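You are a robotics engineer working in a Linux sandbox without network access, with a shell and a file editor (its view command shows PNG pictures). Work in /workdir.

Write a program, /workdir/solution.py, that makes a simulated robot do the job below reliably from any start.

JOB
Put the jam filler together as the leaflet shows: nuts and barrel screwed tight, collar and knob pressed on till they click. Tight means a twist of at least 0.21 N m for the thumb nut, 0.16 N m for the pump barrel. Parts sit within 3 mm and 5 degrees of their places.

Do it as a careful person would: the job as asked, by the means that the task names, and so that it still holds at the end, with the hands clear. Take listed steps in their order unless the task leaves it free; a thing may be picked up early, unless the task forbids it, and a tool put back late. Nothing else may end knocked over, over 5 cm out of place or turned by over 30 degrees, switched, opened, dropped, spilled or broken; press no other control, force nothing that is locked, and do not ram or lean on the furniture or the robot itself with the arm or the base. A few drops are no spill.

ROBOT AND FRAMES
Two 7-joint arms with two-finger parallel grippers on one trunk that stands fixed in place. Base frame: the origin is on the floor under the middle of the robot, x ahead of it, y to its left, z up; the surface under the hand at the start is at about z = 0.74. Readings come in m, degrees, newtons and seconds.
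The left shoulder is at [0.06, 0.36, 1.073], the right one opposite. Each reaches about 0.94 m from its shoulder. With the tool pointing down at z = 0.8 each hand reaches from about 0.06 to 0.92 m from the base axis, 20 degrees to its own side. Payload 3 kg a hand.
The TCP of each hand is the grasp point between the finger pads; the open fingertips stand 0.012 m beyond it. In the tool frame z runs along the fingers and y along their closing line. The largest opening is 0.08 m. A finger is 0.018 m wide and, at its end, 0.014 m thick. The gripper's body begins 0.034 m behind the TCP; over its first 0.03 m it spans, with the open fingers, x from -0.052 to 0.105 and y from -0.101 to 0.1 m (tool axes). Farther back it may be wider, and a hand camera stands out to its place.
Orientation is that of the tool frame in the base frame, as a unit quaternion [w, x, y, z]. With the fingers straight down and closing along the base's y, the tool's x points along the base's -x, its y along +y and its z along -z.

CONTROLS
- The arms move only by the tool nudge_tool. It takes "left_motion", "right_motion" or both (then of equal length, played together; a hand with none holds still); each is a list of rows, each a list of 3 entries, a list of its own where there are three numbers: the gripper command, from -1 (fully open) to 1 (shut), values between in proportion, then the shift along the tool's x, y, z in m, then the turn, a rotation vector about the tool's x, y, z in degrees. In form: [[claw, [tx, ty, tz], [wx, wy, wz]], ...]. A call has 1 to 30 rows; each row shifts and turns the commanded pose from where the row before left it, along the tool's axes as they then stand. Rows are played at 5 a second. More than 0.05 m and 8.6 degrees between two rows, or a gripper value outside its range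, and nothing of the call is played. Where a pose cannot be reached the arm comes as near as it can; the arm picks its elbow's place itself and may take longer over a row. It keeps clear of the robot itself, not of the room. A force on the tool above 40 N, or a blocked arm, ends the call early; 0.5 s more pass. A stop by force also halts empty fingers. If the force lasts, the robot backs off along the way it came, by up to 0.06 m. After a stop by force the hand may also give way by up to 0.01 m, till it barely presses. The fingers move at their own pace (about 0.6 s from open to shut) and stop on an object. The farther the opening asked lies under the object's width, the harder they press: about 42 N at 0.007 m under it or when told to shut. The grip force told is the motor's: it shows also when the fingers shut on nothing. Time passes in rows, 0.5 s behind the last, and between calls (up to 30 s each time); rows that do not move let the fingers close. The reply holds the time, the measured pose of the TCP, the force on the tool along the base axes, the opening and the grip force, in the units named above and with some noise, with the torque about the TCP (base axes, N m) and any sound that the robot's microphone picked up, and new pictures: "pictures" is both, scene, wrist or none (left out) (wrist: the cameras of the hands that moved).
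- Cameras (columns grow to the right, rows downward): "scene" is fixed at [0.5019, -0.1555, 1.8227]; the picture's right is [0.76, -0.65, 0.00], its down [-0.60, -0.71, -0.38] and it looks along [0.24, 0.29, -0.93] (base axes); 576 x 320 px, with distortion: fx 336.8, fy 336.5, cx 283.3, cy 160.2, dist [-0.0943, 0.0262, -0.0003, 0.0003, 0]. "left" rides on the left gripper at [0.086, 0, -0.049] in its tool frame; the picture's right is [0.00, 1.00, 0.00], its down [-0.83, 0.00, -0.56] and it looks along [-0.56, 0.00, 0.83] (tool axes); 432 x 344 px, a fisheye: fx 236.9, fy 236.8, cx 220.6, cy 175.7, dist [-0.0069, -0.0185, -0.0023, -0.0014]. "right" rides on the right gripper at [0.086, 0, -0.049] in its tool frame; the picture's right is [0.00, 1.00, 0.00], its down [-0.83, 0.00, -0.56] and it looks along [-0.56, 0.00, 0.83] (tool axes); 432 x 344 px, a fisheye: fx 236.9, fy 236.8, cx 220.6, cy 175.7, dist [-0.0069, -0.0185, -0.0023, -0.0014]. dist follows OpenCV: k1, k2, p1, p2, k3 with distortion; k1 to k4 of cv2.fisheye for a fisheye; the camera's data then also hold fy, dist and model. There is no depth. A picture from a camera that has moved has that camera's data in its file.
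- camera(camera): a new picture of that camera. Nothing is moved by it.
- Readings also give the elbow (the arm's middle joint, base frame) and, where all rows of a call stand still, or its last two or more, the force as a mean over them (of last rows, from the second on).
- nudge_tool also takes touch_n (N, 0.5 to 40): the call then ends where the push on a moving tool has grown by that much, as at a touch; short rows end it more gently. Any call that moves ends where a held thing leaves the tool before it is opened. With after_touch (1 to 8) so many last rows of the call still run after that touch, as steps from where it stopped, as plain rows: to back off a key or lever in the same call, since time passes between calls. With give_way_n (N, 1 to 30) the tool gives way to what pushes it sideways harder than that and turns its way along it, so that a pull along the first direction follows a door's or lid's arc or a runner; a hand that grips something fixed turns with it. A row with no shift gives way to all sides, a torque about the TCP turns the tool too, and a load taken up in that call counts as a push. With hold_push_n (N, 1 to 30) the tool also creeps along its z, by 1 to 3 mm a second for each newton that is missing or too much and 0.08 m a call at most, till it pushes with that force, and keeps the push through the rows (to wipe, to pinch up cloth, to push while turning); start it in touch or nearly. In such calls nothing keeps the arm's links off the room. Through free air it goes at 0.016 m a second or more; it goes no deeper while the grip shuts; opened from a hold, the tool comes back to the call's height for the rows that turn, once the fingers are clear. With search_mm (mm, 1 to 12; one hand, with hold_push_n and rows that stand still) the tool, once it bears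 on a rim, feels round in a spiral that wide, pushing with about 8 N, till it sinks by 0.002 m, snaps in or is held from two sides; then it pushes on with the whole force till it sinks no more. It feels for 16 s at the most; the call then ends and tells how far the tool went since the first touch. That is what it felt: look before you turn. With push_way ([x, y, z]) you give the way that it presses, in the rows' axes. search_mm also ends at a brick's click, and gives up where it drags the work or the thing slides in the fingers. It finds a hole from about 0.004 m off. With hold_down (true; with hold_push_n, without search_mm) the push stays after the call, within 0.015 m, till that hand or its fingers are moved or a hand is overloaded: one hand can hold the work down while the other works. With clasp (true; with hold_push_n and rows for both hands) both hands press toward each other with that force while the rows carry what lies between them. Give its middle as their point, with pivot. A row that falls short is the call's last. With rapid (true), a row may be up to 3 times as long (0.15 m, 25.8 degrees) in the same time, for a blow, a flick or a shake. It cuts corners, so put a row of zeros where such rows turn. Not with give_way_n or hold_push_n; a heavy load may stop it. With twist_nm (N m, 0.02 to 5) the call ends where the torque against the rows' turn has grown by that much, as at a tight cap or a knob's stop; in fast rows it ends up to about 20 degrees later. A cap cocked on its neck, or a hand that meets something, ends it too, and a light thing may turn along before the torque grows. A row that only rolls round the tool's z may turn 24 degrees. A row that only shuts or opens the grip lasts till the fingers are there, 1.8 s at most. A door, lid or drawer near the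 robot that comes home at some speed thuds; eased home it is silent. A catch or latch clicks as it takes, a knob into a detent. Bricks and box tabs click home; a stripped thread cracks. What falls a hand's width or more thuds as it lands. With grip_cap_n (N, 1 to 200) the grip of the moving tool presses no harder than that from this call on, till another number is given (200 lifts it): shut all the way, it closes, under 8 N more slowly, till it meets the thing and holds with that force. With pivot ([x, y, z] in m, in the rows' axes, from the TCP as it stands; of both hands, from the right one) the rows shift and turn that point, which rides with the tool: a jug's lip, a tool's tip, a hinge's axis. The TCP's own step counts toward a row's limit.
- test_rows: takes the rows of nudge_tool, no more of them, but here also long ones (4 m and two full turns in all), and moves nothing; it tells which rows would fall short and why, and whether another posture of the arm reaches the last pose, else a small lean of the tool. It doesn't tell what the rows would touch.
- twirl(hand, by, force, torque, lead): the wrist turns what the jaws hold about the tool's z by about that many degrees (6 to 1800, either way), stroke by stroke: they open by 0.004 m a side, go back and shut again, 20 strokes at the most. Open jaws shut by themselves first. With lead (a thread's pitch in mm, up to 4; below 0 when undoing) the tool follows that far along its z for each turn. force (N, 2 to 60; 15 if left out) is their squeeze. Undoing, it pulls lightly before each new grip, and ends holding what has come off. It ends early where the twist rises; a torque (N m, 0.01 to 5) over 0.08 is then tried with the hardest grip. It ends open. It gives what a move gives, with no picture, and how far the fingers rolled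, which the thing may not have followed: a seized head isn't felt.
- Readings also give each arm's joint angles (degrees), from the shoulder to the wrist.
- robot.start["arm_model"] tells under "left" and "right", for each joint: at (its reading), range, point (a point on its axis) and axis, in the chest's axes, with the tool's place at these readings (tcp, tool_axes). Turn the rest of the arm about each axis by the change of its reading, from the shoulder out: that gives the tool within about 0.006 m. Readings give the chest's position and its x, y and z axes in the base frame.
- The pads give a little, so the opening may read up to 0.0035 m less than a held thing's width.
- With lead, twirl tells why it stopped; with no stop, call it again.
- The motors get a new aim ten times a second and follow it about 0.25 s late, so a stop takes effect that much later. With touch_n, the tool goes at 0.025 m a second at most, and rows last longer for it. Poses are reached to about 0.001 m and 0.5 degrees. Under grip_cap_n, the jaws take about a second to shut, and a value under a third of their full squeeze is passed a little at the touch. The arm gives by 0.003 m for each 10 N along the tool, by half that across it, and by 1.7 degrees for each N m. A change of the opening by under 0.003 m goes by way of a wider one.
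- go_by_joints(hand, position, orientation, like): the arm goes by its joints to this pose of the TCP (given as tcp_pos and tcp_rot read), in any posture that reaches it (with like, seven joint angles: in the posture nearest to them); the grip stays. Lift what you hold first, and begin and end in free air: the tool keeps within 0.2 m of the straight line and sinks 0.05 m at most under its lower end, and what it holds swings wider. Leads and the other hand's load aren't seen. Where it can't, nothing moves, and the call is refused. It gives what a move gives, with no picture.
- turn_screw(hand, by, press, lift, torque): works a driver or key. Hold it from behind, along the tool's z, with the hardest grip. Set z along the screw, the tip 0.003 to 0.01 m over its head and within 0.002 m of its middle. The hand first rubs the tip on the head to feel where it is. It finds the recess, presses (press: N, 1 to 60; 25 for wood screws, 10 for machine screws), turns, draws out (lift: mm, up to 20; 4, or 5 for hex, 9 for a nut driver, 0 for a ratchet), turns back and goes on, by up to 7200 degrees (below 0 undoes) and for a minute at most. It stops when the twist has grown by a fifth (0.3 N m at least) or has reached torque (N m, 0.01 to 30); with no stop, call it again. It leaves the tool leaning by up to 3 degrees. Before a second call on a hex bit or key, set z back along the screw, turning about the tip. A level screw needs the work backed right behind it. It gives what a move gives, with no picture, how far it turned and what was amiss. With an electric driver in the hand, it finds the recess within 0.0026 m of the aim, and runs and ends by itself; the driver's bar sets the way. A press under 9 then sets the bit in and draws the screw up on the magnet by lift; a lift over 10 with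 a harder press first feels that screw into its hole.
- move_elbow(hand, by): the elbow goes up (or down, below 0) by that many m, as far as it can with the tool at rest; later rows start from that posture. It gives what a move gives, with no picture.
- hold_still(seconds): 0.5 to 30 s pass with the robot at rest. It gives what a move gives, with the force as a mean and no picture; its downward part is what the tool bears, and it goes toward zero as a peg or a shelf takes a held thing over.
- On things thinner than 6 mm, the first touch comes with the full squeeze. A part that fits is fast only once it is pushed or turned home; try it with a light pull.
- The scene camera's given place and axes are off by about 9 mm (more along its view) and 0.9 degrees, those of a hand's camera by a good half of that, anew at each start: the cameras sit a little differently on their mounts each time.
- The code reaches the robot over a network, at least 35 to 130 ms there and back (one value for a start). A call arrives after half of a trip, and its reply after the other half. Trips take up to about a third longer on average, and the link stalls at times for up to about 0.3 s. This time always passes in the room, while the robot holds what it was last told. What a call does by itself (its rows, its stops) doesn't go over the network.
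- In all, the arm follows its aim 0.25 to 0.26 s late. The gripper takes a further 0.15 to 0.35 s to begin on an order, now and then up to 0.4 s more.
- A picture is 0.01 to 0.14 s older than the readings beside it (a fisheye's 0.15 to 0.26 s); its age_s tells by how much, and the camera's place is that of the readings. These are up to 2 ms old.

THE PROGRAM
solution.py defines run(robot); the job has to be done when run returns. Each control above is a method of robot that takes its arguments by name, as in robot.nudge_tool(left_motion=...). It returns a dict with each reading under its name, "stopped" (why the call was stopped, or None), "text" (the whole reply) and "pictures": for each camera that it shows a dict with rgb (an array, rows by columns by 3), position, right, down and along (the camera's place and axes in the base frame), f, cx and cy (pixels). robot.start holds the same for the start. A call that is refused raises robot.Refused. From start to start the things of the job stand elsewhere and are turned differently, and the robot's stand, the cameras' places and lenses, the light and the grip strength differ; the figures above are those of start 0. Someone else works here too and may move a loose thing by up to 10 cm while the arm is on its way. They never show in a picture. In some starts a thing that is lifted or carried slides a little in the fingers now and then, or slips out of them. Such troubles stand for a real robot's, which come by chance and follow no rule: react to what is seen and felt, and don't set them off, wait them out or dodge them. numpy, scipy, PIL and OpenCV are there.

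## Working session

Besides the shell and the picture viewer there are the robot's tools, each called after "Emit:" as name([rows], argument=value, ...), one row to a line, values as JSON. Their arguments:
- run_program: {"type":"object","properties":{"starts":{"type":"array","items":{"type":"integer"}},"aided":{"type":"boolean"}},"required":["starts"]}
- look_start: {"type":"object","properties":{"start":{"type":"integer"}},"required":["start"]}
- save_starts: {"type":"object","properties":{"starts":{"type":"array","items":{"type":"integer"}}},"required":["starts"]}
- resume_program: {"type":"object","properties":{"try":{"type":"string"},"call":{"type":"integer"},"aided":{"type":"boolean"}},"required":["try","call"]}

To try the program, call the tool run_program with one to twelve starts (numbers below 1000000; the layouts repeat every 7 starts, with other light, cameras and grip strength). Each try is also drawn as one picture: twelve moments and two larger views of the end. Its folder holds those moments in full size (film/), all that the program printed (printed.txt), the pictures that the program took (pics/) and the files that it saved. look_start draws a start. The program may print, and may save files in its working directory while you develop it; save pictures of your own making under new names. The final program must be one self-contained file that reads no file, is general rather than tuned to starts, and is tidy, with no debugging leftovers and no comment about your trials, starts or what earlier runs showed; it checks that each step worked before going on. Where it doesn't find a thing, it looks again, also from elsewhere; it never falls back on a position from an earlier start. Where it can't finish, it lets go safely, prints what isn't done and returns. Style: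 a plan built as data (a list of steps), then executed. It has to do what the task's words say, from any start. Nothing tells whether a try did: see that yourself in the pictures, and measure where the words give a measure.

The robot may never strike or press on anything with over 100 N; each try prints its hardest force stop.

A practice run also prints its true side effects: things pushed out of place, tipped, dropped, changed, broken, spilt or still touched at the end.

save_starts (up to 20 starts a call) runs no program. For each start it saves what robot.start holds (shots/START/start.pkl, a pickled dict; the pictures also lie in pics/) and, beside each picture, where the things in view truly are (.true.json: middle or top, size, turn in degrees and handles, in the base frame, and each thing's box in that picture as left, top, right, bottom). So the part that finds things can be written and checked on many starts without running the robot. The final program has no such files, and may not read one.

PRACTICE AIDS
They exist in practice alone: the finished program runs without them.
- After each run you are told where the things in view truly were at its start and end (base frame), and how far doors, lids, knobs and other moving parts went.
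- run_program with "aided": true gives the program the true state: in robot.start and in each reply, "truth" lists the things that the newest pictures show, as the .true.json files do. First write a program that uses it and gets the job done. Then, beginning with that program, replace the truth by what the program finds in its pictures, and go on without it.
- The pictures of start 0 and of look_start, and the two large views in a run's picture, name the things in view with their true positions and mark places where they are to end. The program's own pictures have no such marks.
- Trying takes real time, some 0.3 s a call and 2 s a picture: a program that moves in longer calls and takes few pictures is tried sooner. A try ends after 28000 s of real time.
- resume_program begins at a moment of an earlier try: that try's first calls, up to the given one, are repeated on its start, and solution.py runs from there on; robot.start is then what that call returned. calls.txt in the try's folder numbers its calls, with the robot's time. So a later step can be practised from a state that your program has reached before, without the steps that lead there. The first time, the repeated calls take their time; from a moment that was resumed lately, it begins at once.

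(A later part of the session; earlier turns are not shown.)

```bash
        self.deliver(giver, self.takeover(thing, giver, given, grip.width, offers)[3] @ given)
        self.hand_over(giver, *self.takeover(thing, giver, inverse(thing.offset), grip.width, offers)[1:])
        return spots[self.other(giver)]

    def hand_over(self, giver, grip, hold, meeting):
        thing, taker = giver.load, self.other(giver)
        if meeting is None:
            raise Setback(f"the {thing.name} cannot change hands as it is held")
        self.travel(giver, meeting @ inverse(thing.offset))
        taker.claw = 1 - grip.opening * MM / 0.04
        tool = thing.pose @ hold
        trace("meet", [(a.side, round(a.winding(t)), t[:3, 2].round(2)) for a, t in ((giver, giver.pose), (taker, tool))])  #DEV
        taker.follow(self.route(taker, drawn_back(tool, 0.14)))
        leaver = taker
        try:
            taker.move(drawn_back(tool, 0.04), 0.015)
            taker.settle(drawn_back(tool, 0.04), MM, 2)
            taker.look()  #DEV
            if taker.feel(tool, 4, 4 * MM) or apart(taker.pose, tool) > 5 * MM:
                raise Setback(f"the {taker.side} hand does not get at the {thing.name}")
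            taker.settle(tool, 0.8 * MM, 3)
            self.shut_on(taker, thing, grip)
            self.take_up(taker, thing, hold)
            leaver, giver.load = giver, None
        finally:
            self.let_go(leaver, way=-0.14 * leaver.pose[:3, 2])
            self.withdraw(leaver)
EOF
python3 - <<'EOF'
import sys; sys.path.insert(0,'/workdir')
from ed import *
between('f_','def calibrate_on_base(','def work_place(','''def calibrate_on_base(worker, arm):
    """Learns how a hand's camera sits from views of the base; returns the pictures."""
    scene, base = worker.scene, worker.scene["base"]
    pictures = [worker.view(arm, base.middle, *view) for view in CALIBRATION_VIEWS]
    before = arm.mount
    quality = calibrate(arm, base, pictures, scene.screens(base))
    trace("calibrated", arm.side, quality, arm.mount[:3, 3] / MM, turn_of(arm.mount))  #DEV
    if quality < 0.75:
        arm.mount = before
        raise Setback("the views of the base do not agree")
    return pictures


def survey(worker):
    """Finds the base, calibrates the left camera on it and finds everything else."""
    scene, arm = worker.scene, worker.left
    ahead = [np.array([arm.shoulder[0] + 0.74, y, TABLE]) for y in (0.45, -0.1, 0.17)]
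    for viewpoint in VIEWPOINTS:
        pictures = [worker.view(arm, target, 0.36, *viewpoint) for target in ahead]
        if any(scene.find(scene["base"], [picture]) for picture in pictures[::-1]):
            break
    else:
        raise Setback("the base is not to be seen")
    pictures += calibrate_on_base(worker, arm)
    scene.find_front(pictures)
    trace("front", scene.front)  #DEV
    for name in LOOSE[1:]:
        if not scene.find(scene[name], pictures):
            scene[name].last_pose = scene["base"].pose
            worker.locate(scene[name])
        if name == "board":
            scene.stock_board(pictures[1:3])


def calibrate_right(worker):
    worker.check(worker.scene["base"], worker.view(worker.left, worker.scene["base"].middle, 0.24))
    calibrate_on_base(worker, worker.right)


''')
between('f_','''    def settled(self, scene):''',None,'''    def settled(self, scene):
        """The part's pose once it is let go: one that lies in its socket sags a little."""
        return spun(self.pose(scene), 2.5 * self.lying, axis=scene[self.on].pose[:3, 0])

    def short(self, scene):
        """How far the part is believed to be from its place."""
        return apply(inverse(self.pose(scene)), scene[self.part].place)[2] / MM

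    def fill(self, scene, short):
        """Notes that the part is in this seat."""
        part = scene[self.part]
        part.carrier, part.fitted = scene[self.on], True
        part.pose = self.pose(scene, short)


class Fitting:
    """A part in a hand on its way into its seat."""

    def __init__(self, worker, seat):
        self.worker, self.scene, self.seat = worker, worker.scene, seat
        self.part = self.scene[seat.part]
        self.arm, tool = worker.fetch(self.part, seat.pose(self.scene, seat.rest), 0 if self.part.fitted else 2)
        self.spin = inverse(seat.pose(self.scene, seat.rest)) @ tool @ self.part.offset
        self.arm.heard.clear()

    def tool(self, short):
        """The tool pose that has the part so many millimetres short of its place."""
        return self.seat.pose(self.scene, short) @ self.spin @ inverse(self.part.offset)

    @property
    def done(self):
        if self.seat.snaps:
            return [sound for sound in self.arm.heard if sound in ("snap", "pop")][-1:] == ["snap"]
        return self.seat.short(self.scene) < self.seat.rest + 1.8

    def present(self):
        """Holds the part before its seat, with a fresh look at both."""
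        for picture in self.worker.deliver(self.arm, self.tool(self.seat.travel + 20)):
            self.worker.check(self.scene["base"], picture)
        self.arm.move(self.arm.within_reach(self.tool(self.seat.travel + 12), MM), 0.01)
        self.arm.settle(self.tool(self.seat.travel + 3), 0.8 * MM, 3)

    def insert(self):
        """Feels the part in, searching round where it catches; draws it back if it will not go."""
        arm, seat = self.arm, self.seat
        way = -seat.pose(self.scene)[:3, 2]
        touched = arm.feel(self.tool(seat.rest - 5), 4)
        trace("felt", touched, apply(inverse(seat.pose(self.scene)), self.part.place) / MM)  #DEV
        for _ in range(2):
            self.worker.keep_hold(arm)
            if self.done or not touched:
                break
            if seat.snaps and seat.short(self.scene) < 3.5:
                arm.push(way, 18, 12)
            else:
                arm.push(way, 8, search_mm=3)
            trace("searched", apply(inverse(seat.pose(self.scene)), self.part.place) / MM)  #DEV
        self.worker.keep_hold(arm)
        if not (touched and self.done):
            arm.move(shifted(arm.pose, way * MM * (seat.short(self.scene) - seat.travel - 12)), 4 * MM)
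            raise Setback(f"the {self.part.name} does not go in")

    def finish(self):
        self.worker.let_go(self.arm)
        self.seat.fill(self.scene, self.seat.rest)
        self.scene.touched()


def measure(worker, seat, expected, picture):
    """How far a picture shows a part to be short of its place; None if it is not in its seat."""
    scene = worker.scene
    if not scene.confirm(scene["base"], picture):
        return None
    pose, quality = scene.sound(scene[seat.part], seat.settled(scene), expected, seat.travel, picture)
    tell(picture.arm, scene[seat.part].kind)  #DEV
    return apply(inverse(seat.settled(scene)), pose[:3, 3])[2] / MM if quality >= SEEN else None


def seat_views(worker, seat):
    """Pictures of a seat from one side after another; a seat that lies deep is seen from above."""
    arm, target = worker.left, apply(seat.pose(worker.scene), worker.scene[seat.part].shape.middle)
    for winding, lean in VIEWPOINTS:
        yield worker.look_from(arm, arm.overhead(target, 0.13, winding / 2) if seat.deep
                               else arm.vantage(target, 0.2, winding, lean))


def inspect(worker, seat, short, pictures):
    """Checks that a part is in its seat and no more than so far short; in doubt it looks from other sides."""
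    part, measured = worker.scene[seat.part], []
    for picture in chain(pictures, seat_views(worker, seat)):
        measured += [found for found in [measure(worker, seat, short, picture)] if found is not None]
        trace("short", measured)  #DEV
        if measured and measured[-1] < short + 2.5:
            return seat.fill(worker.scene, short)
    if len(measured) < 2:
        part.lose()
        raise Setback(f"the {part.name} is not in its seat")
    seat.fill(worker.scene, np.median(measured))
    part.finished = False
    raise Setback(f"the {part.name} is {np.median(measured):.0f} mm short of its place")


def put_in(worker, seat):
    """Puts a part in its seat, or pushes it on if it is part of the way in."""
    begun = worker.scene[seat.part].fitted
    if begun and not seat.snaps and seat.short(worker.scene) < seat.rest + 2.5:
        return
    fitting = Fitting(worker, seat)
    if not begun:
        fitting.present()
    fitting.insert()
    fitting.finish()
    inspect(worker, seat, seat.rest, [fitting.arm.look()])


def mount_block(worker, seat):
    block, base = worker.scene["block"], worker.scene["base"]
    if block.carrier is None:
        draw_block_in(worker)
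        worker.check(base, worker.view(worker.left, base.middle, 0.2))
    put_in(worker, seat)


def drop_in(worker, seat):
    """Lets a part go in the mouth of its seat, and looks down after it."""
    if not worker.scene[seat.part].fitted:
        fitting = Fitting(worker, seat)
        fitting.present()
        fitting.arm.feel(fitting.tool(seat.rest), 2)
        trace("felt", apply(inverse(seat.pose(worker.scene)), fitting.part.place) / MM)  #DEV
        worker.keep_hold(fitting.arm)
        fitting.finish()
    inspect(worker, seat, 0, [])


def screw_in(worker, seat, twist, pitch):
    """Starts a part on its thread and turns it until it takes well over the twist that counts as tight."""
    put_in(worker, seat)
    scene, part = worker.scene, worker.scene[seat.part]
    for margin in (1.33, 1.15):
        choice = worker.make_way(part, part.pose, [replace(GRIPS[part.kind][0], pitches=(0,))])
        if choice is None:
            raise Setback(f"no hand can stand over the {part.name}")
        arm, grip, hold = choice
        worker.seize(arm, part, grip, hold)
        arm.roll(90, 8, hold_push_n=4)
        for _ in range(8):
            arm.call("twirl", hand=arm.side, by=1440, force=15, torque=margin * twist, lead=pitch)
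            if arm.stopped or arm.pose[2, 3] < (seat.pose(scene, -2) @ hold)[2, 3]:
                break
        tight = "torque asked" in (arm.stopped or "")
        worker.let_go(arm)
        seat.fill(scene, 0)
        scene.touched()
        inspect(worker, seat, 0, [arm.look()])
        if tight:
            return
    raise Setback(f"the {part.name} does not get tight")


def review(worker):
    """Looks the finished filler over; a part that has come out of place has its step done again."""
    picture = worker.view(worker.left, worker.scene["block"].middle + 0.03 * UP, 0.3, 0, 25)
    for seat in (LEFT_NOZZLE, RIGHT_NOZZLE, KNOB, HOPPER, LID):
        inspect(worker, seat, 0, [picture])


# ---------------------------------------------------------------- the plan

@dataclass(frozen=True)
class Step:
    title: str
    action: object
    seat: Seat = None
    details: tuple = ()

    def carry_out(self, worker):
        if self.seat is None:
            return self.action(worker)
        self.action(worker, self.seat, *self.details)
        worker.scene[self.seat.part].finished = True


BLOCK = Seat("block", "base", (0, 25, 39.5), 50)
LEFT_NUT = Seat("left nut", "block", (-82, 0, 31.8), 18, rest=8.5)
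RIGHT_NUT = Seat("right nut", "block", (82, 0, 31.8), 18, rest=8.5)
LEFT_NOZZLE = Seat("left nozzle", "block", (-45, -24.5, 15.8), 18, lying=True)
RIGHT_NOZZLE = Seat("right nozzle", "block", (45, -24.5, 15.8), 18, lying=True)
BARREL = Seat("barrel", "block", (36, 0, 14.2), 18, rest=5)
PISTON = Seat("piston", "barrel", (0, 0, 0), 75)
COLLAR = Seat("collar", "barrel", (0, 0, 67), 45, snaps=True)
KNOB = Seat("knob", "piston", (0, 0, 100.3), 12, snaps=True)
CAGE = Seat("cage", "block", (-36, 0, 14.2), 18)
BALL = Seat("ball", "cage", (0, 0, 11), 26, rest=24, deep=True)
HOPPER = Seat("hopper", "block", (-36, 0, 31.8), 19)
LID = Seat("lid", "hopper", (0, 0, 92.2), 8)
NUT_THREAD, BARREL_THREAD = (0.21, 1.25), (0.16, 1.5)

PLAN = [
    Step("find the parts", survey),
    Step("calibrate the right camera", calibrate_right),
    Step("draw the base within reach", draw_base_in),
    Step("block onto the studs", mount_block, BLOCK),
    Step("left thumb nut screwed tight", screw_in, LEFT_NUT, NUT_THREAD),
    Step("right thumb nut screwed tight", screw_in, RIGHT_NUT, NUT_THREAD),
    Step("left nozzle into its socket", put_in, LEFT_NOZZLE),
    Step("right nozzle into its socket", put_in, RIGHT_NOZZLE),
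    Step("pump barrel screwed tight", screw_in, BARREL, BARREL_THREAD),
    Step("piston into the barrel", put_in, PISTON),
    Step("collar pressed onto the barrel", put_in, COLLAR),
    Step("knob pressed onto the rod", put_in, KNOB),
    Step("valve cage into the blue ring", put_in, CAGE),
    Step("valve ball into the cage", drop_in, BALL),
    Step("hopper over the cage", put_in, HOPPER),
    Step("lid onto the hopper", put_in, LID),
    Step("look the filler over", review),
]
SEATS = {step.seat.part: step.seat for step in PLAN if step.seat}
ATTEMPTS = 6


def free_hands(worker):
    """Notes what has slipped out of the fingers, and takes empty hands off whatever they are at."""
    for arm in worker.arms:
        arm.pause()
        if arm.load and not arm.holding:
            trace("DROPPED", arm.load.name, arm.load.middle)  #DEV
            arm.load.lose()
            arm.load = None
        if arm.load is None and apart(arm.pose, arm.rest) > 0.03:
            worker.let_go(arm)


def fell_in(worker, thing):
    """Whether a thing that was lost at its seat has landed in it."""
    scene, seat = worker.scene, SEATS.get(thing.name)
    if seat is None or not scene[seat.on].known or length((thing.last_pose - seat.pose(scene))[:2, 3]) > 0.03:
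        return False
    found = [measure(worker, seat, seat.rest, picture) for picture in seat_views(worker, seat)]
    found = [short for short in found if short is not None]
    if len(found) > 1:
        seat.fill(scene, np.median(found))
    return thing.known


def recover(worker, failures):
    """Gets ready for another try: finds what is lost, and after repeated failures gives up the hold."""
    free_hands(worker)
    things = worker.scene.things.values()
    for _ in things:
        lost = next((thing for thing in things if thing.lost), None)
        if lost and not fell_in(worker, lost):
            worker.locate(lost)
    for arm in worker.arms:
        if arm.load and failures % 2 == 0 and arm.load is not worker.scene["ball"]:
            worker.set_aside(arm)


def leave(worker, troubles):
    """Puts down what a hand still holds, and takes both hands clear of the counter."""
    for arm, action in product(worker.arms, (worker.set_aside, worker.withdraw)):
        try:
            if action == worker.withdraw or arm.load:
                action(arm)
        except troubles as trouble:
            print(f"leaving: {trouble}")


def run(robot):
    robot = Logged(robot)  #DEV
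    worker, troubles = Worker(robot), (Setback, robot.Refused)
    done, failures, shaken = set(), Counter(), False
    prepare(worker, done)  #DEV

    def due():
        return [step for step in PLAN if not (worker.scene[step.seat.part].finished if step.seat else step in done)]

    while due() and failures[due()[0]] < ATTEMPTS:
        step = due()[0]
        begin(worker, PLAN.index(step), step.title)  #DEV
        try:
            if shaken:
                recover(worker, failures[step])
            shaken = False
            step.carry_out(worker)
            done.add(step)
        except troubles as trouble:
            trace("SETBACK", trouble)  #DEV
            print(f"{step.title}: {trouble}")
            failures[step] += 1
            shaken = True
    if shaken:
        free_hands(worker)
    leave(worker, troubles)
    print("not done: " + "; ".join(step.title for step in due()) if due() else "the jam filler is put together")
''')
sub('f_','''    snaps: bool = False
''','''    snaps: bool = False
    deep: bool = False
''')
sub('a_','from itertools import product','from itertools import chain, product')
# dev
sub('z_','''None if t.offset is None else t.offset.tolist(), t.fitted) for''','''None if t.offset is None else t.offset.tolist(), t.fitted) for''')
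between('z_','def begin(w','_look = Arm.look','''class Stop(Exception): pass
def prepare(w, done):
    DEV['worker'] = w
    if STATE:
        restore(w, STATE)
    for n, s in enumerate(PLAN):
        if n < DEV['step'] or n in SKIP:
            done.add(s)
            if s.seat: w.scene[s.seat.part].finished = True
    if 'experiment' in globals():
        experiment(w); raise Stop()
def begin(w, number, title):
    if number > LAST: raise Stop()
    DEV['step'] = number
    trace('=====', number, title); mark(w, '')
''')
sub('z_',"DEV['time'] > 2300","DEV['time'] > DEV.get('limit', 2600)","if tag != 'moved' and (tag != 'found' or quality > 0.4):","if tag != 'weigh' and (tag != 'found' or quality > 0.4):")
EOF
python3 build.py dev && grep -n "scan(" src/*.py
```

```text
src/b_vision.py:262:def scan(shape, pose, pictures, shifts, others=(), spacing=6.0):
src/b_vision.py:278:    return scan(shape, pose, [picture], shifts, others, spacing)
src/d_search.py:110:            start = scan(part.shape, home @ frame(short * UP), [picture], shifts, others, 4)[0]
src/d_search.py:207:                    starts.append(scan(thing.shape, pose, pictures, np.outer(np.arange(30) * MM, ray / ray[2])))
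src/e_handling.py:272:        starts = [scan(thing.shape, spun(thing.pose, pitch, tool[:3, 3], tool[:3, 1]), pictures, shifts)
```

```bash
cd /workdir && ls -la && wc -l src/*.py
```

```text
total 248
drwxr-xr-x  9 agent agent  4096 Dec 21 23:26 .
drwxr-xr-x 22 root  root   4096 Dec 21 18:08 ..
-rw-r--r--  1 agent agent   822 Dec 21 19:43 build.py
-rw-r--r--  1 agent agent   472 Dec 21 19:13 ed.py
drwxr-xr-x  2 agent agent  4096 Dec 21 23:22 exp
-rw-r--r--  1 agent agent  3131 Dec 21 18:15 geo.py
-rw-r--r--  1 agent agent  1008 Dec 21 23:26 h1.py
-rw-r--r--  1 agent agent  1292 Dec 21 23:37 h2.py
-rwxr-xr-x  1 agent agent  1019 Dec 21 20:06 lg
-rw-r--r--  1 agent agent  3028 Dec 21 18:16 lib0.py
-rw-r--r--  1 agent agent  4066 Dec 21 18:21 lib1.py
-rw-r--r--  1 agent agent  1161 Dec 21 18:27 m1.py
-rw-r--r--  1 agent agent   936 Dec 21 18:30 m2.py
-rw-r--r--  1 agent agent  2667 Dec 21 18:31 m3.py
-rw-r--r--  1 agent agent  2675 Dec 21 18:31 m4.py
-rw-r--r--  1 agent agent  5396 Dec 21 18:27 meas.py
-rw-r--r--  1 agent agent   754 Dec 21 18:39 o1.py
-rw-r--r--  1 agent agent   588 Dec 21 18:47 o2.py
-rw-r--r--  1 agent agent  2063 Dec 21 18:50 o3.py
-rw-r--r--  1 agent agent  1040 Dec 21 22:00 o4.py
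-rw-r--r--  1 agent agent   598 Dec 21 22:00 o5.py
-rw-r--r--  1 agent agent  1049 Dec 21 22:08 o6.py
-rw-r--r--  1 agent agent  3965 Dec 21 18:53 off.py
drwxr-xr-x  2 agent agent  4096 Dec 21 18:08 pics
drwxr-xr-x 56 agent agent  4096 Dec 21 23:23 runs
drwxr-xr-x 16 agent agent  4096 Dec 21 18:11 shots
-rw-r--r--  1 agent agent  2768 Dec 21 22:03 sim.py
-rw-r--r--  1 agent agent 98370 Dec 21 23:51 solution.py
drwxr-xr-x  2 agent agent  4096 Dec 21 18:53 src
drwxr-xr-x  3 agent agent  4096 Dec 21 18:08 start0
-rw-r--r--  1 agent agent   551 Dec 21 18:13 t1.py
-rw-r--r--  1 agent agent  1877 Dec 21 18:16 t2.py
-rw-r--r--  1 agent agent  1549 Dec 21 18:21 t3.py
-rw-r--r--  1 agent agent  1589 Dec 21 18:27 t4.py
-rw-r--r--  1 agent agent  1222 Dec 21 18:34 t5.py
drwxr-xr-x  3 agent agent  4096 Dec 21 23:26 tmp
  355 src/a_geometry.py
  303 src/b_vision.py
  157 src/c_motion.py
  244 src/d_search.py
  491 src/e_handling.py
  443 src/f_job.py
   98 src/z_dev.py
 2091 total
```

```bash
cd /workdir && cat src/a_geometry.py
```

```text
"""Puts the jam filler together in the order of its leaflet.

Every thing is modelled as a few convex pieces. The same model serves to find a thing in
the hand cameras' pictures (by its outline) and to keep the hands clear of it. The job
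is the list PLAN at the end of this file; run() works through it and checks each step.
Shapes are written in millimetres, everything else is in metres, degrees and newtons.
"""
import copy
import re
from collections import Counter
from dataclasses import dataclass, replace
from functools import lru_cache
from itertools import chain, product

import cv2
import numpy as np
from scipy.spatial import ConvexHull, cKDTree
from scipy.spatial.transform import Rotation

MM = 0.001
TABLE = 0.74
UP = np.array([0.0, 0.0, 1.0])
FINGERS_DOWN = np.diag([-1.0, 1.0, -1.0])


class Setback(Exception):
    """Something did not go as planned; the step may be tried again."""


# ---------------------------------------------------------------- poses (4 x 4 matrices)

def turn(vector):
    """The rotation matrix of a rotation vector in degrees."""
    return Rotation.from_rotvec(vector, degrees=True).as_matrix()


def turn_of(matrix):
    return Rotation.from_matrix(matrix[:3, :3]).as_rotvec(degrees=True)


def frame(place=(0, 0, 0), axes=np.eye(3)):
    pose = np.eye(4)
    pose[:3, :3], pose[:3, 3] = axes, place
    return pose


def inverse(pose):
    return frame(-pose[:3, :3].T @ pose[:3, 3], pose[:3, :3].T)


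def apply(pose, points):
    return np.asarray(points) @ pose[:3, :3].T + pose[:3, 3]


def shifted(pose, by):
    return frame(pose[:3, 3] + by, pose[:3, :3])


def spun(pose, angle, about=None, axis=UP):
    """The pose turned about an axis through a point (its own origin if none is given)."""
    about = pose[:3, 3] if about is None else about
    rotation = turn(np.asarray(axis) * angle)
    return frame(about + rotation @ (pose[:3, 3] - about), rotation @ pose[:3, :3])


def first(pair):
    return pair[0]


def length(vector):
    return float(np.linalg.norm(vector))


def unit(vector):
    return vector / np.maximum(np.linalg.norm(vector, axis=-1, keepdims=True), 1e-12)


def bearing(vector):
    return float(np.degrees(np.arctan2(vector[1], vector[0])))


def heading(angle):
    return np.array([np.cos(np.radians(angle)), np.sin(np.radians(angle)), 0.0])


def wrap(angle, middle=0.0):
    return middle + (angle - middle + 180) % 360 - 180


def swing(start, end):
    """The shortest rotation vector that takes one direction to another."""
    axis = np.cross(start, end)
    return unit(axis) * np.degrees(np.arctan2(length(axis), np.dot(start, end)))


def tool_axes(yaw, tilt=0.0):
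    """Fingers down and camera looking towards yaw, then fingers raised that way by tilt."""
    return turn(UP * yaw) @ turn([0, -tilt, 0]) @ FINGERS_DOWN


# ---------------------------------------------------------------- shapes

class Piece:
    """A convex solid, or a flat mark on one. Its tone says how its outline shows."""

    def __init__(self, tone, points, solid=True):
        self.tone = tone
        self.points = np.asarray(points, float) * MM
        self.middle = self.points.mean(0)
        self.radius = float(np.linalg.norm(self.points - self.middle, axis=1).max())
        self.hull = ConvexHull(self.points) if solid else None
        self.planes = np.unique(self.hull.equations.round(6), axis=0) if solid else None

    def skin(self, spacing):
        """Points spread over the solid's surface."""
        patches = []
        for a, b, c in self.points[self.hull.simplices]:
            n = int(max(length(b - a), length(c - a), length(c - b)) / spacing) + 1
            i, j = np.nonzero(np.add.outer(np.arange(n + 1), np.arange(n + 1)) <= n)
            patches.append(a + np.outer(i / n, b - a) + np.outer(j / n, c - a))
        return np.vstack(patches)

    def gap(self, points):
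        """A lower bound of each point's distance from the solid, negative inside it."""
        return (points @ self.planes[:, :3].T + self.planes[:, 3]).max(1)

    def crossing(self, eye, points):
        """Where the lines from the eye (0) to the points (1) enter and leave the solid."""
        slope = (points - eye) @ self.planes[:, :3].T
        height = self.planes[:, :3] @ eye + self.planes[:, 3]
        share = -height / np.where(np.abs(slope) < 1e-12, 1e-12, slope)
        return np.where(slope < 0, share, 0).max(1), np.where(slope >= 0, share, 99).min(1)


def rings(profile, at=(0, 0), forward=False):
    """Circles (radius, height) round an upright axis, or round one that points along -y."""
    angle = np.linspace(0, 2 * np.pi, 36, endpoint=False)
    x, y, z = np.hstack([[r * np.cos(angle), r * np.sin(angle), np.full(36, h)] for r, h in profile])
    return np.c_[x + at[0], -z, y + at[1]] if forward else np.c_[x + at[0], y + at[1], z]


def lathe(tone, *profile, **where):
    return Piece(tone, rings(profile, **where))


def disc(tone, radius, height, **where):
    return Piece(tone, rings([(radius, height + 0.05)], **where), solid=False)


def box(tone, xs, ys, zs):
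    return Piece(tone, list(product(xs, ys, zs)), solid=len(zs) > 1)


class Shape:
    """Pieces in one frame: the origin is in the middle of the foot, z points up."""

    def __init__(self, *pieces):
        self.pieces = pieces
        self.solids = [piece for piece in pieces if piece.hull is not None]
        self.corners = np.vstack([piece.points for piece in self.solids])
        self.middle = (self.corners.min(0) + self.corners.max(0)) / 2
        self.radius = float(np.linalg.norm(self.corners - self.middle, axis=1).max())
        self.height = float(self.corners[:, 2].max())
        self._skin = None

    def joined(self, other, offset):
        return Shape(*self.pieces, *[Piece(piece.tone, apply(offset, piece.points) / MM, piece.hull is not None)
                                     for piece in other.pieces])

    @property
    def skin(self):
        if self._skin is None:
            points = np.vstack([self.corners] + [[piece.middle, *piece.skin(3 * MM)] for piece in self.solids])
            self._skin = points[np.unique(np.round(points / (4 * MM)), axis=0, return_index=True)[1]]
        return self._skin


SIDES = (-1, 1)
SHAPES = {
    "base": Shape(
        box("dark", (-119.5, 119.5), (-64.5, 64.5), (2.6, 11.7)),
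        box("red", (-75.3, 75.3), (-60.2, -19.8), (11.9,)),
        *[lathe(None, (12, 12), (12, 39.2), at=(82 * s, 25)) for s in SIDES],
        *[lathe("steel", (4, 39.2), (4, 88), (3, 89), at=(82 * s, 25)) for s in SIDES]),
    "block": Shape(
        box(None, (-95, 95), (-24, 24), (0, 31.7)),
        box("faint", (-95.2, 95.2), (-24.1, 24.1), (31.75,)),
        disc("blue", 20.9, 31.8, at=(-36, 0)),
        disc("unblue", 14.6, 31.8, at=(-36, 0)),
        disc("dim", 14.2, 31.8, at=(36, 0)),
        *[disc("dim", 4.5, 31.8, at=(82 * s, 0)) for s in SIDES],
        *[lathe("steel", (9.8, 24), (9.8, 42), at=(45 * s, 15.8), forward=True) for s in SIDES]),
    "board": Shape(
        box("yellow", (-125, 125), (-95, 95), (1, 6)),
        lathe(None, (13.7, 6), (13.7, 20), at=(-90, 55)),
        lathe(None, (9, 6), (9, 12), at=(75, -57)),
        *[box(None, (u - 11, u + 11), (v - 3, v + 3), (6, 23))
          for u in (-85, -15) for v in (-70, -12)]),
    "nut": Shape(
        lathe("dark", (13.5, 5), (14, 5.8), (14, 13.8), (13.2, 14.7)),
        lathe("dark", (8, 0), (8, 5)),
        disc("faint", 7.8, 0),
        *[disc("dark", 4.2, z) for z in (0, 14.7)]),
    "nozzle": Shape(
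        lathe("steel", (5.8, 0), (5.8, 17.5)),
        lathe("red", (8.4, 17.3), (9.2, 18.3), (9.2, 37), (8.4, 38)),
        lathe("steel", (3.5, 38), (3.5, 82), (2.4, 92)),
        disc("dim", 1.7, 92)),
    "barrel": Shape(
        lathe("steel", (13.9, 0), (13.9, 26.5)),
        lathe("steel", (17, 26), (17.8, 27.5), (17.8, 43), (17, 44)),
        lathe("steel", (13.9, 44), (13.9, 75)),
        disc("dim", 11.1, 75)),
    "piston": Shape(
        lathe("steel", (9.8, 0), (9.8, 24)),
        lathe("steel", (3.95, 24), (3.95, 111), (3.2, 112))),
    "collar": Shape(
        lathe("green", (18.4, 0), (18.4, 15.9)),
        disc("dim", 14.2, 0),
        disc("dim", 5.2, 15.9)),
    "knob": Shape(
        lathe("red", (8.3, 0), (8.3, 15.4)),
        lathe("red", (16.5, 15.4), (18.5, 17.4), (18.5, 27.3), (15.5, 29.3), (8, 30.8)),
        disc("dim", 4.2, 0)),
    "cage": Shape(
        lathe("blue", (13.7, 0), (13.7, 36.3)),
        disc("dim", 6, 0),
        disc("dim", 11, 36.3)),
    "ball": Shape(
        lathe("steel", *[(9 * np.sin(a), 9 - 9 * np.cos(a)) for a in np.linspace(0.15, 3, 13)])),
    "hopper": Shape(
        lathe("steel", (17.7, 0), (17.7, 22)),
        lathe("steel", (17.7, 22), (48, 58.5), (48, 100.2)),
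        disc("steel", 44.8, 100.2)),
    "lid": Shape(
        lathe(None, (44, 0), (44, 8)),
        lathe(None, (49.9, 8), (49.9, 10.4)),
        disc("faint", 49.9, 10.4),
        lathe("blue", (7.5, 10.5), (7.5, 22.5)),
        lathe("blue", (11.5, 22.5), (11.5, 32.8), (9, 33.6))),
}

HAND = Shape(
    Piece(None, [(x * w, y * 101, z) for x in SIDES for y in SIDES for w, z in ((21, -34), (32, -100))]),
    box(None, (-52, -20), (-20, 20), (-88, -44)),
    lathe(None, (46, -100), (46, -250)),
    box(None, (72, 105), (-15, 15), (-68, -36)),
    Piece(None, [(x, y * 6, z + dz) for x, z in ((20, -86), (80, -58)) for y in SIDES for dz in (-6, 6)]))
PALM = Shape(HAND.pieces[0])


@lru_cache(maxsize=None)
def fingers(opening):
    """Both fingers in the tool frame, at an opening in whole millimetres."""
    half, pieces = opening / 2, []
    for side in SIDES:
        pieces.append(box(None, (-9, 9), (side * half, side * (half + 14)), (-11, 12)))
        pieces.append(Piece(None, [(x * w, side * (half + y), z) for x in SIDES for w, y, z in (
            (9, 7, -11), (9, 15, -11), (10.5, 4, -36), (10.5, 27, -36), (10.5, 27, -26))]))
    return Shape(*pieces)


class Thing:
    """A thing and where it is believed to be: in the room, or relative to what carries it.

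    It is fitted once it is in its seat, and finished once it is fast there and has been checked.
    """

    def __init__(self, name, kind):
        self.name, self.kind, self.shape = name, kind, SHAPES[kind]
        self.carrier = None
        self.offset = None
        self.fitted = False
        self.finished = False
        self.views = []
        self.merit = 1.0
        self.last_pose = None

    @property
    def known(self):
        return self.offset is not None and (not self.fitted or self.carrier.known)

    @property
    def pose(self):
        return self.offset if self.carrier is None else self.carrier.pose @ self.offset

    @pose.setter
    def pose(self, pose):
        self.offset = pose if self.carrier is None else inverse(self.carrier.pose) @ pose

    @property
    def place(self):
        return self.pose[:3, 3]

    @property
    def middle(self):
        return apply(self.pose, self.shape.middle)

    @property
    def lost(self):
        return self.offset is None and self.last_pose is not None

    def lose(self):
        self.last_pose = self.pose
        self.carrier, self.offset, self.fitted, self.finished, self.views = None, None, False, False, []

    def attach(self, carrier):
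        pose = self.pose
        self.carrier = carrier
        self.pose = pose

    @property
    def root(self):
        """The loose thing that this one is fixed to, or itself."""
        return self.carrier.root if self.fitted else self


def clearance(shape, pose, cloud, limit=0.02):
    """How near a shape at this pose comes to a cloud of points, up to a limit."""
    corners = apply(pose, shape.corners)
    near = cloud[cloud[:, 2] > corners[:, 2].min() - limit]
    local = apply(inverse(pose), near[within(near, corners, limit)])
    least = limit
    for piece in shape.solids:
        inside = within(local, piece.points, limit)
        if inside.any():
            least = min(least, float(piece.gap(local[inside]).min()))
    return least


def within(points, corners, margin):
    return np.all((points > corners.min(0) - margin) & (points < corners.max(0) + margin), axis=1)


def lowest(shape, pose):
    return float(apply(pose, shape.corners)[:, 2].min())


def ground(point):
    return np.r_[point[:2], TABLE]


def tilt_of(pose):
    return length(swing(UP, pose[:3, 2]))


def attitude(yaw, tilt):
    """The axes of a thing whose top is tilted towards yaw."""
    return turn(UP * yaw) @ turn([0, tilt, 0])


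def rested(shape, spot, yaw=0.0, tilt=0.0):
    """The pose of a shape that rests with its middle over a spot."""
    pose = frame(axes=attitude(yaw, tilt))
    return shifted(pose, spot - np.r_[apply(pose, shape.middle)[:2], lowest(shape, pose) if tilt else 0])
```

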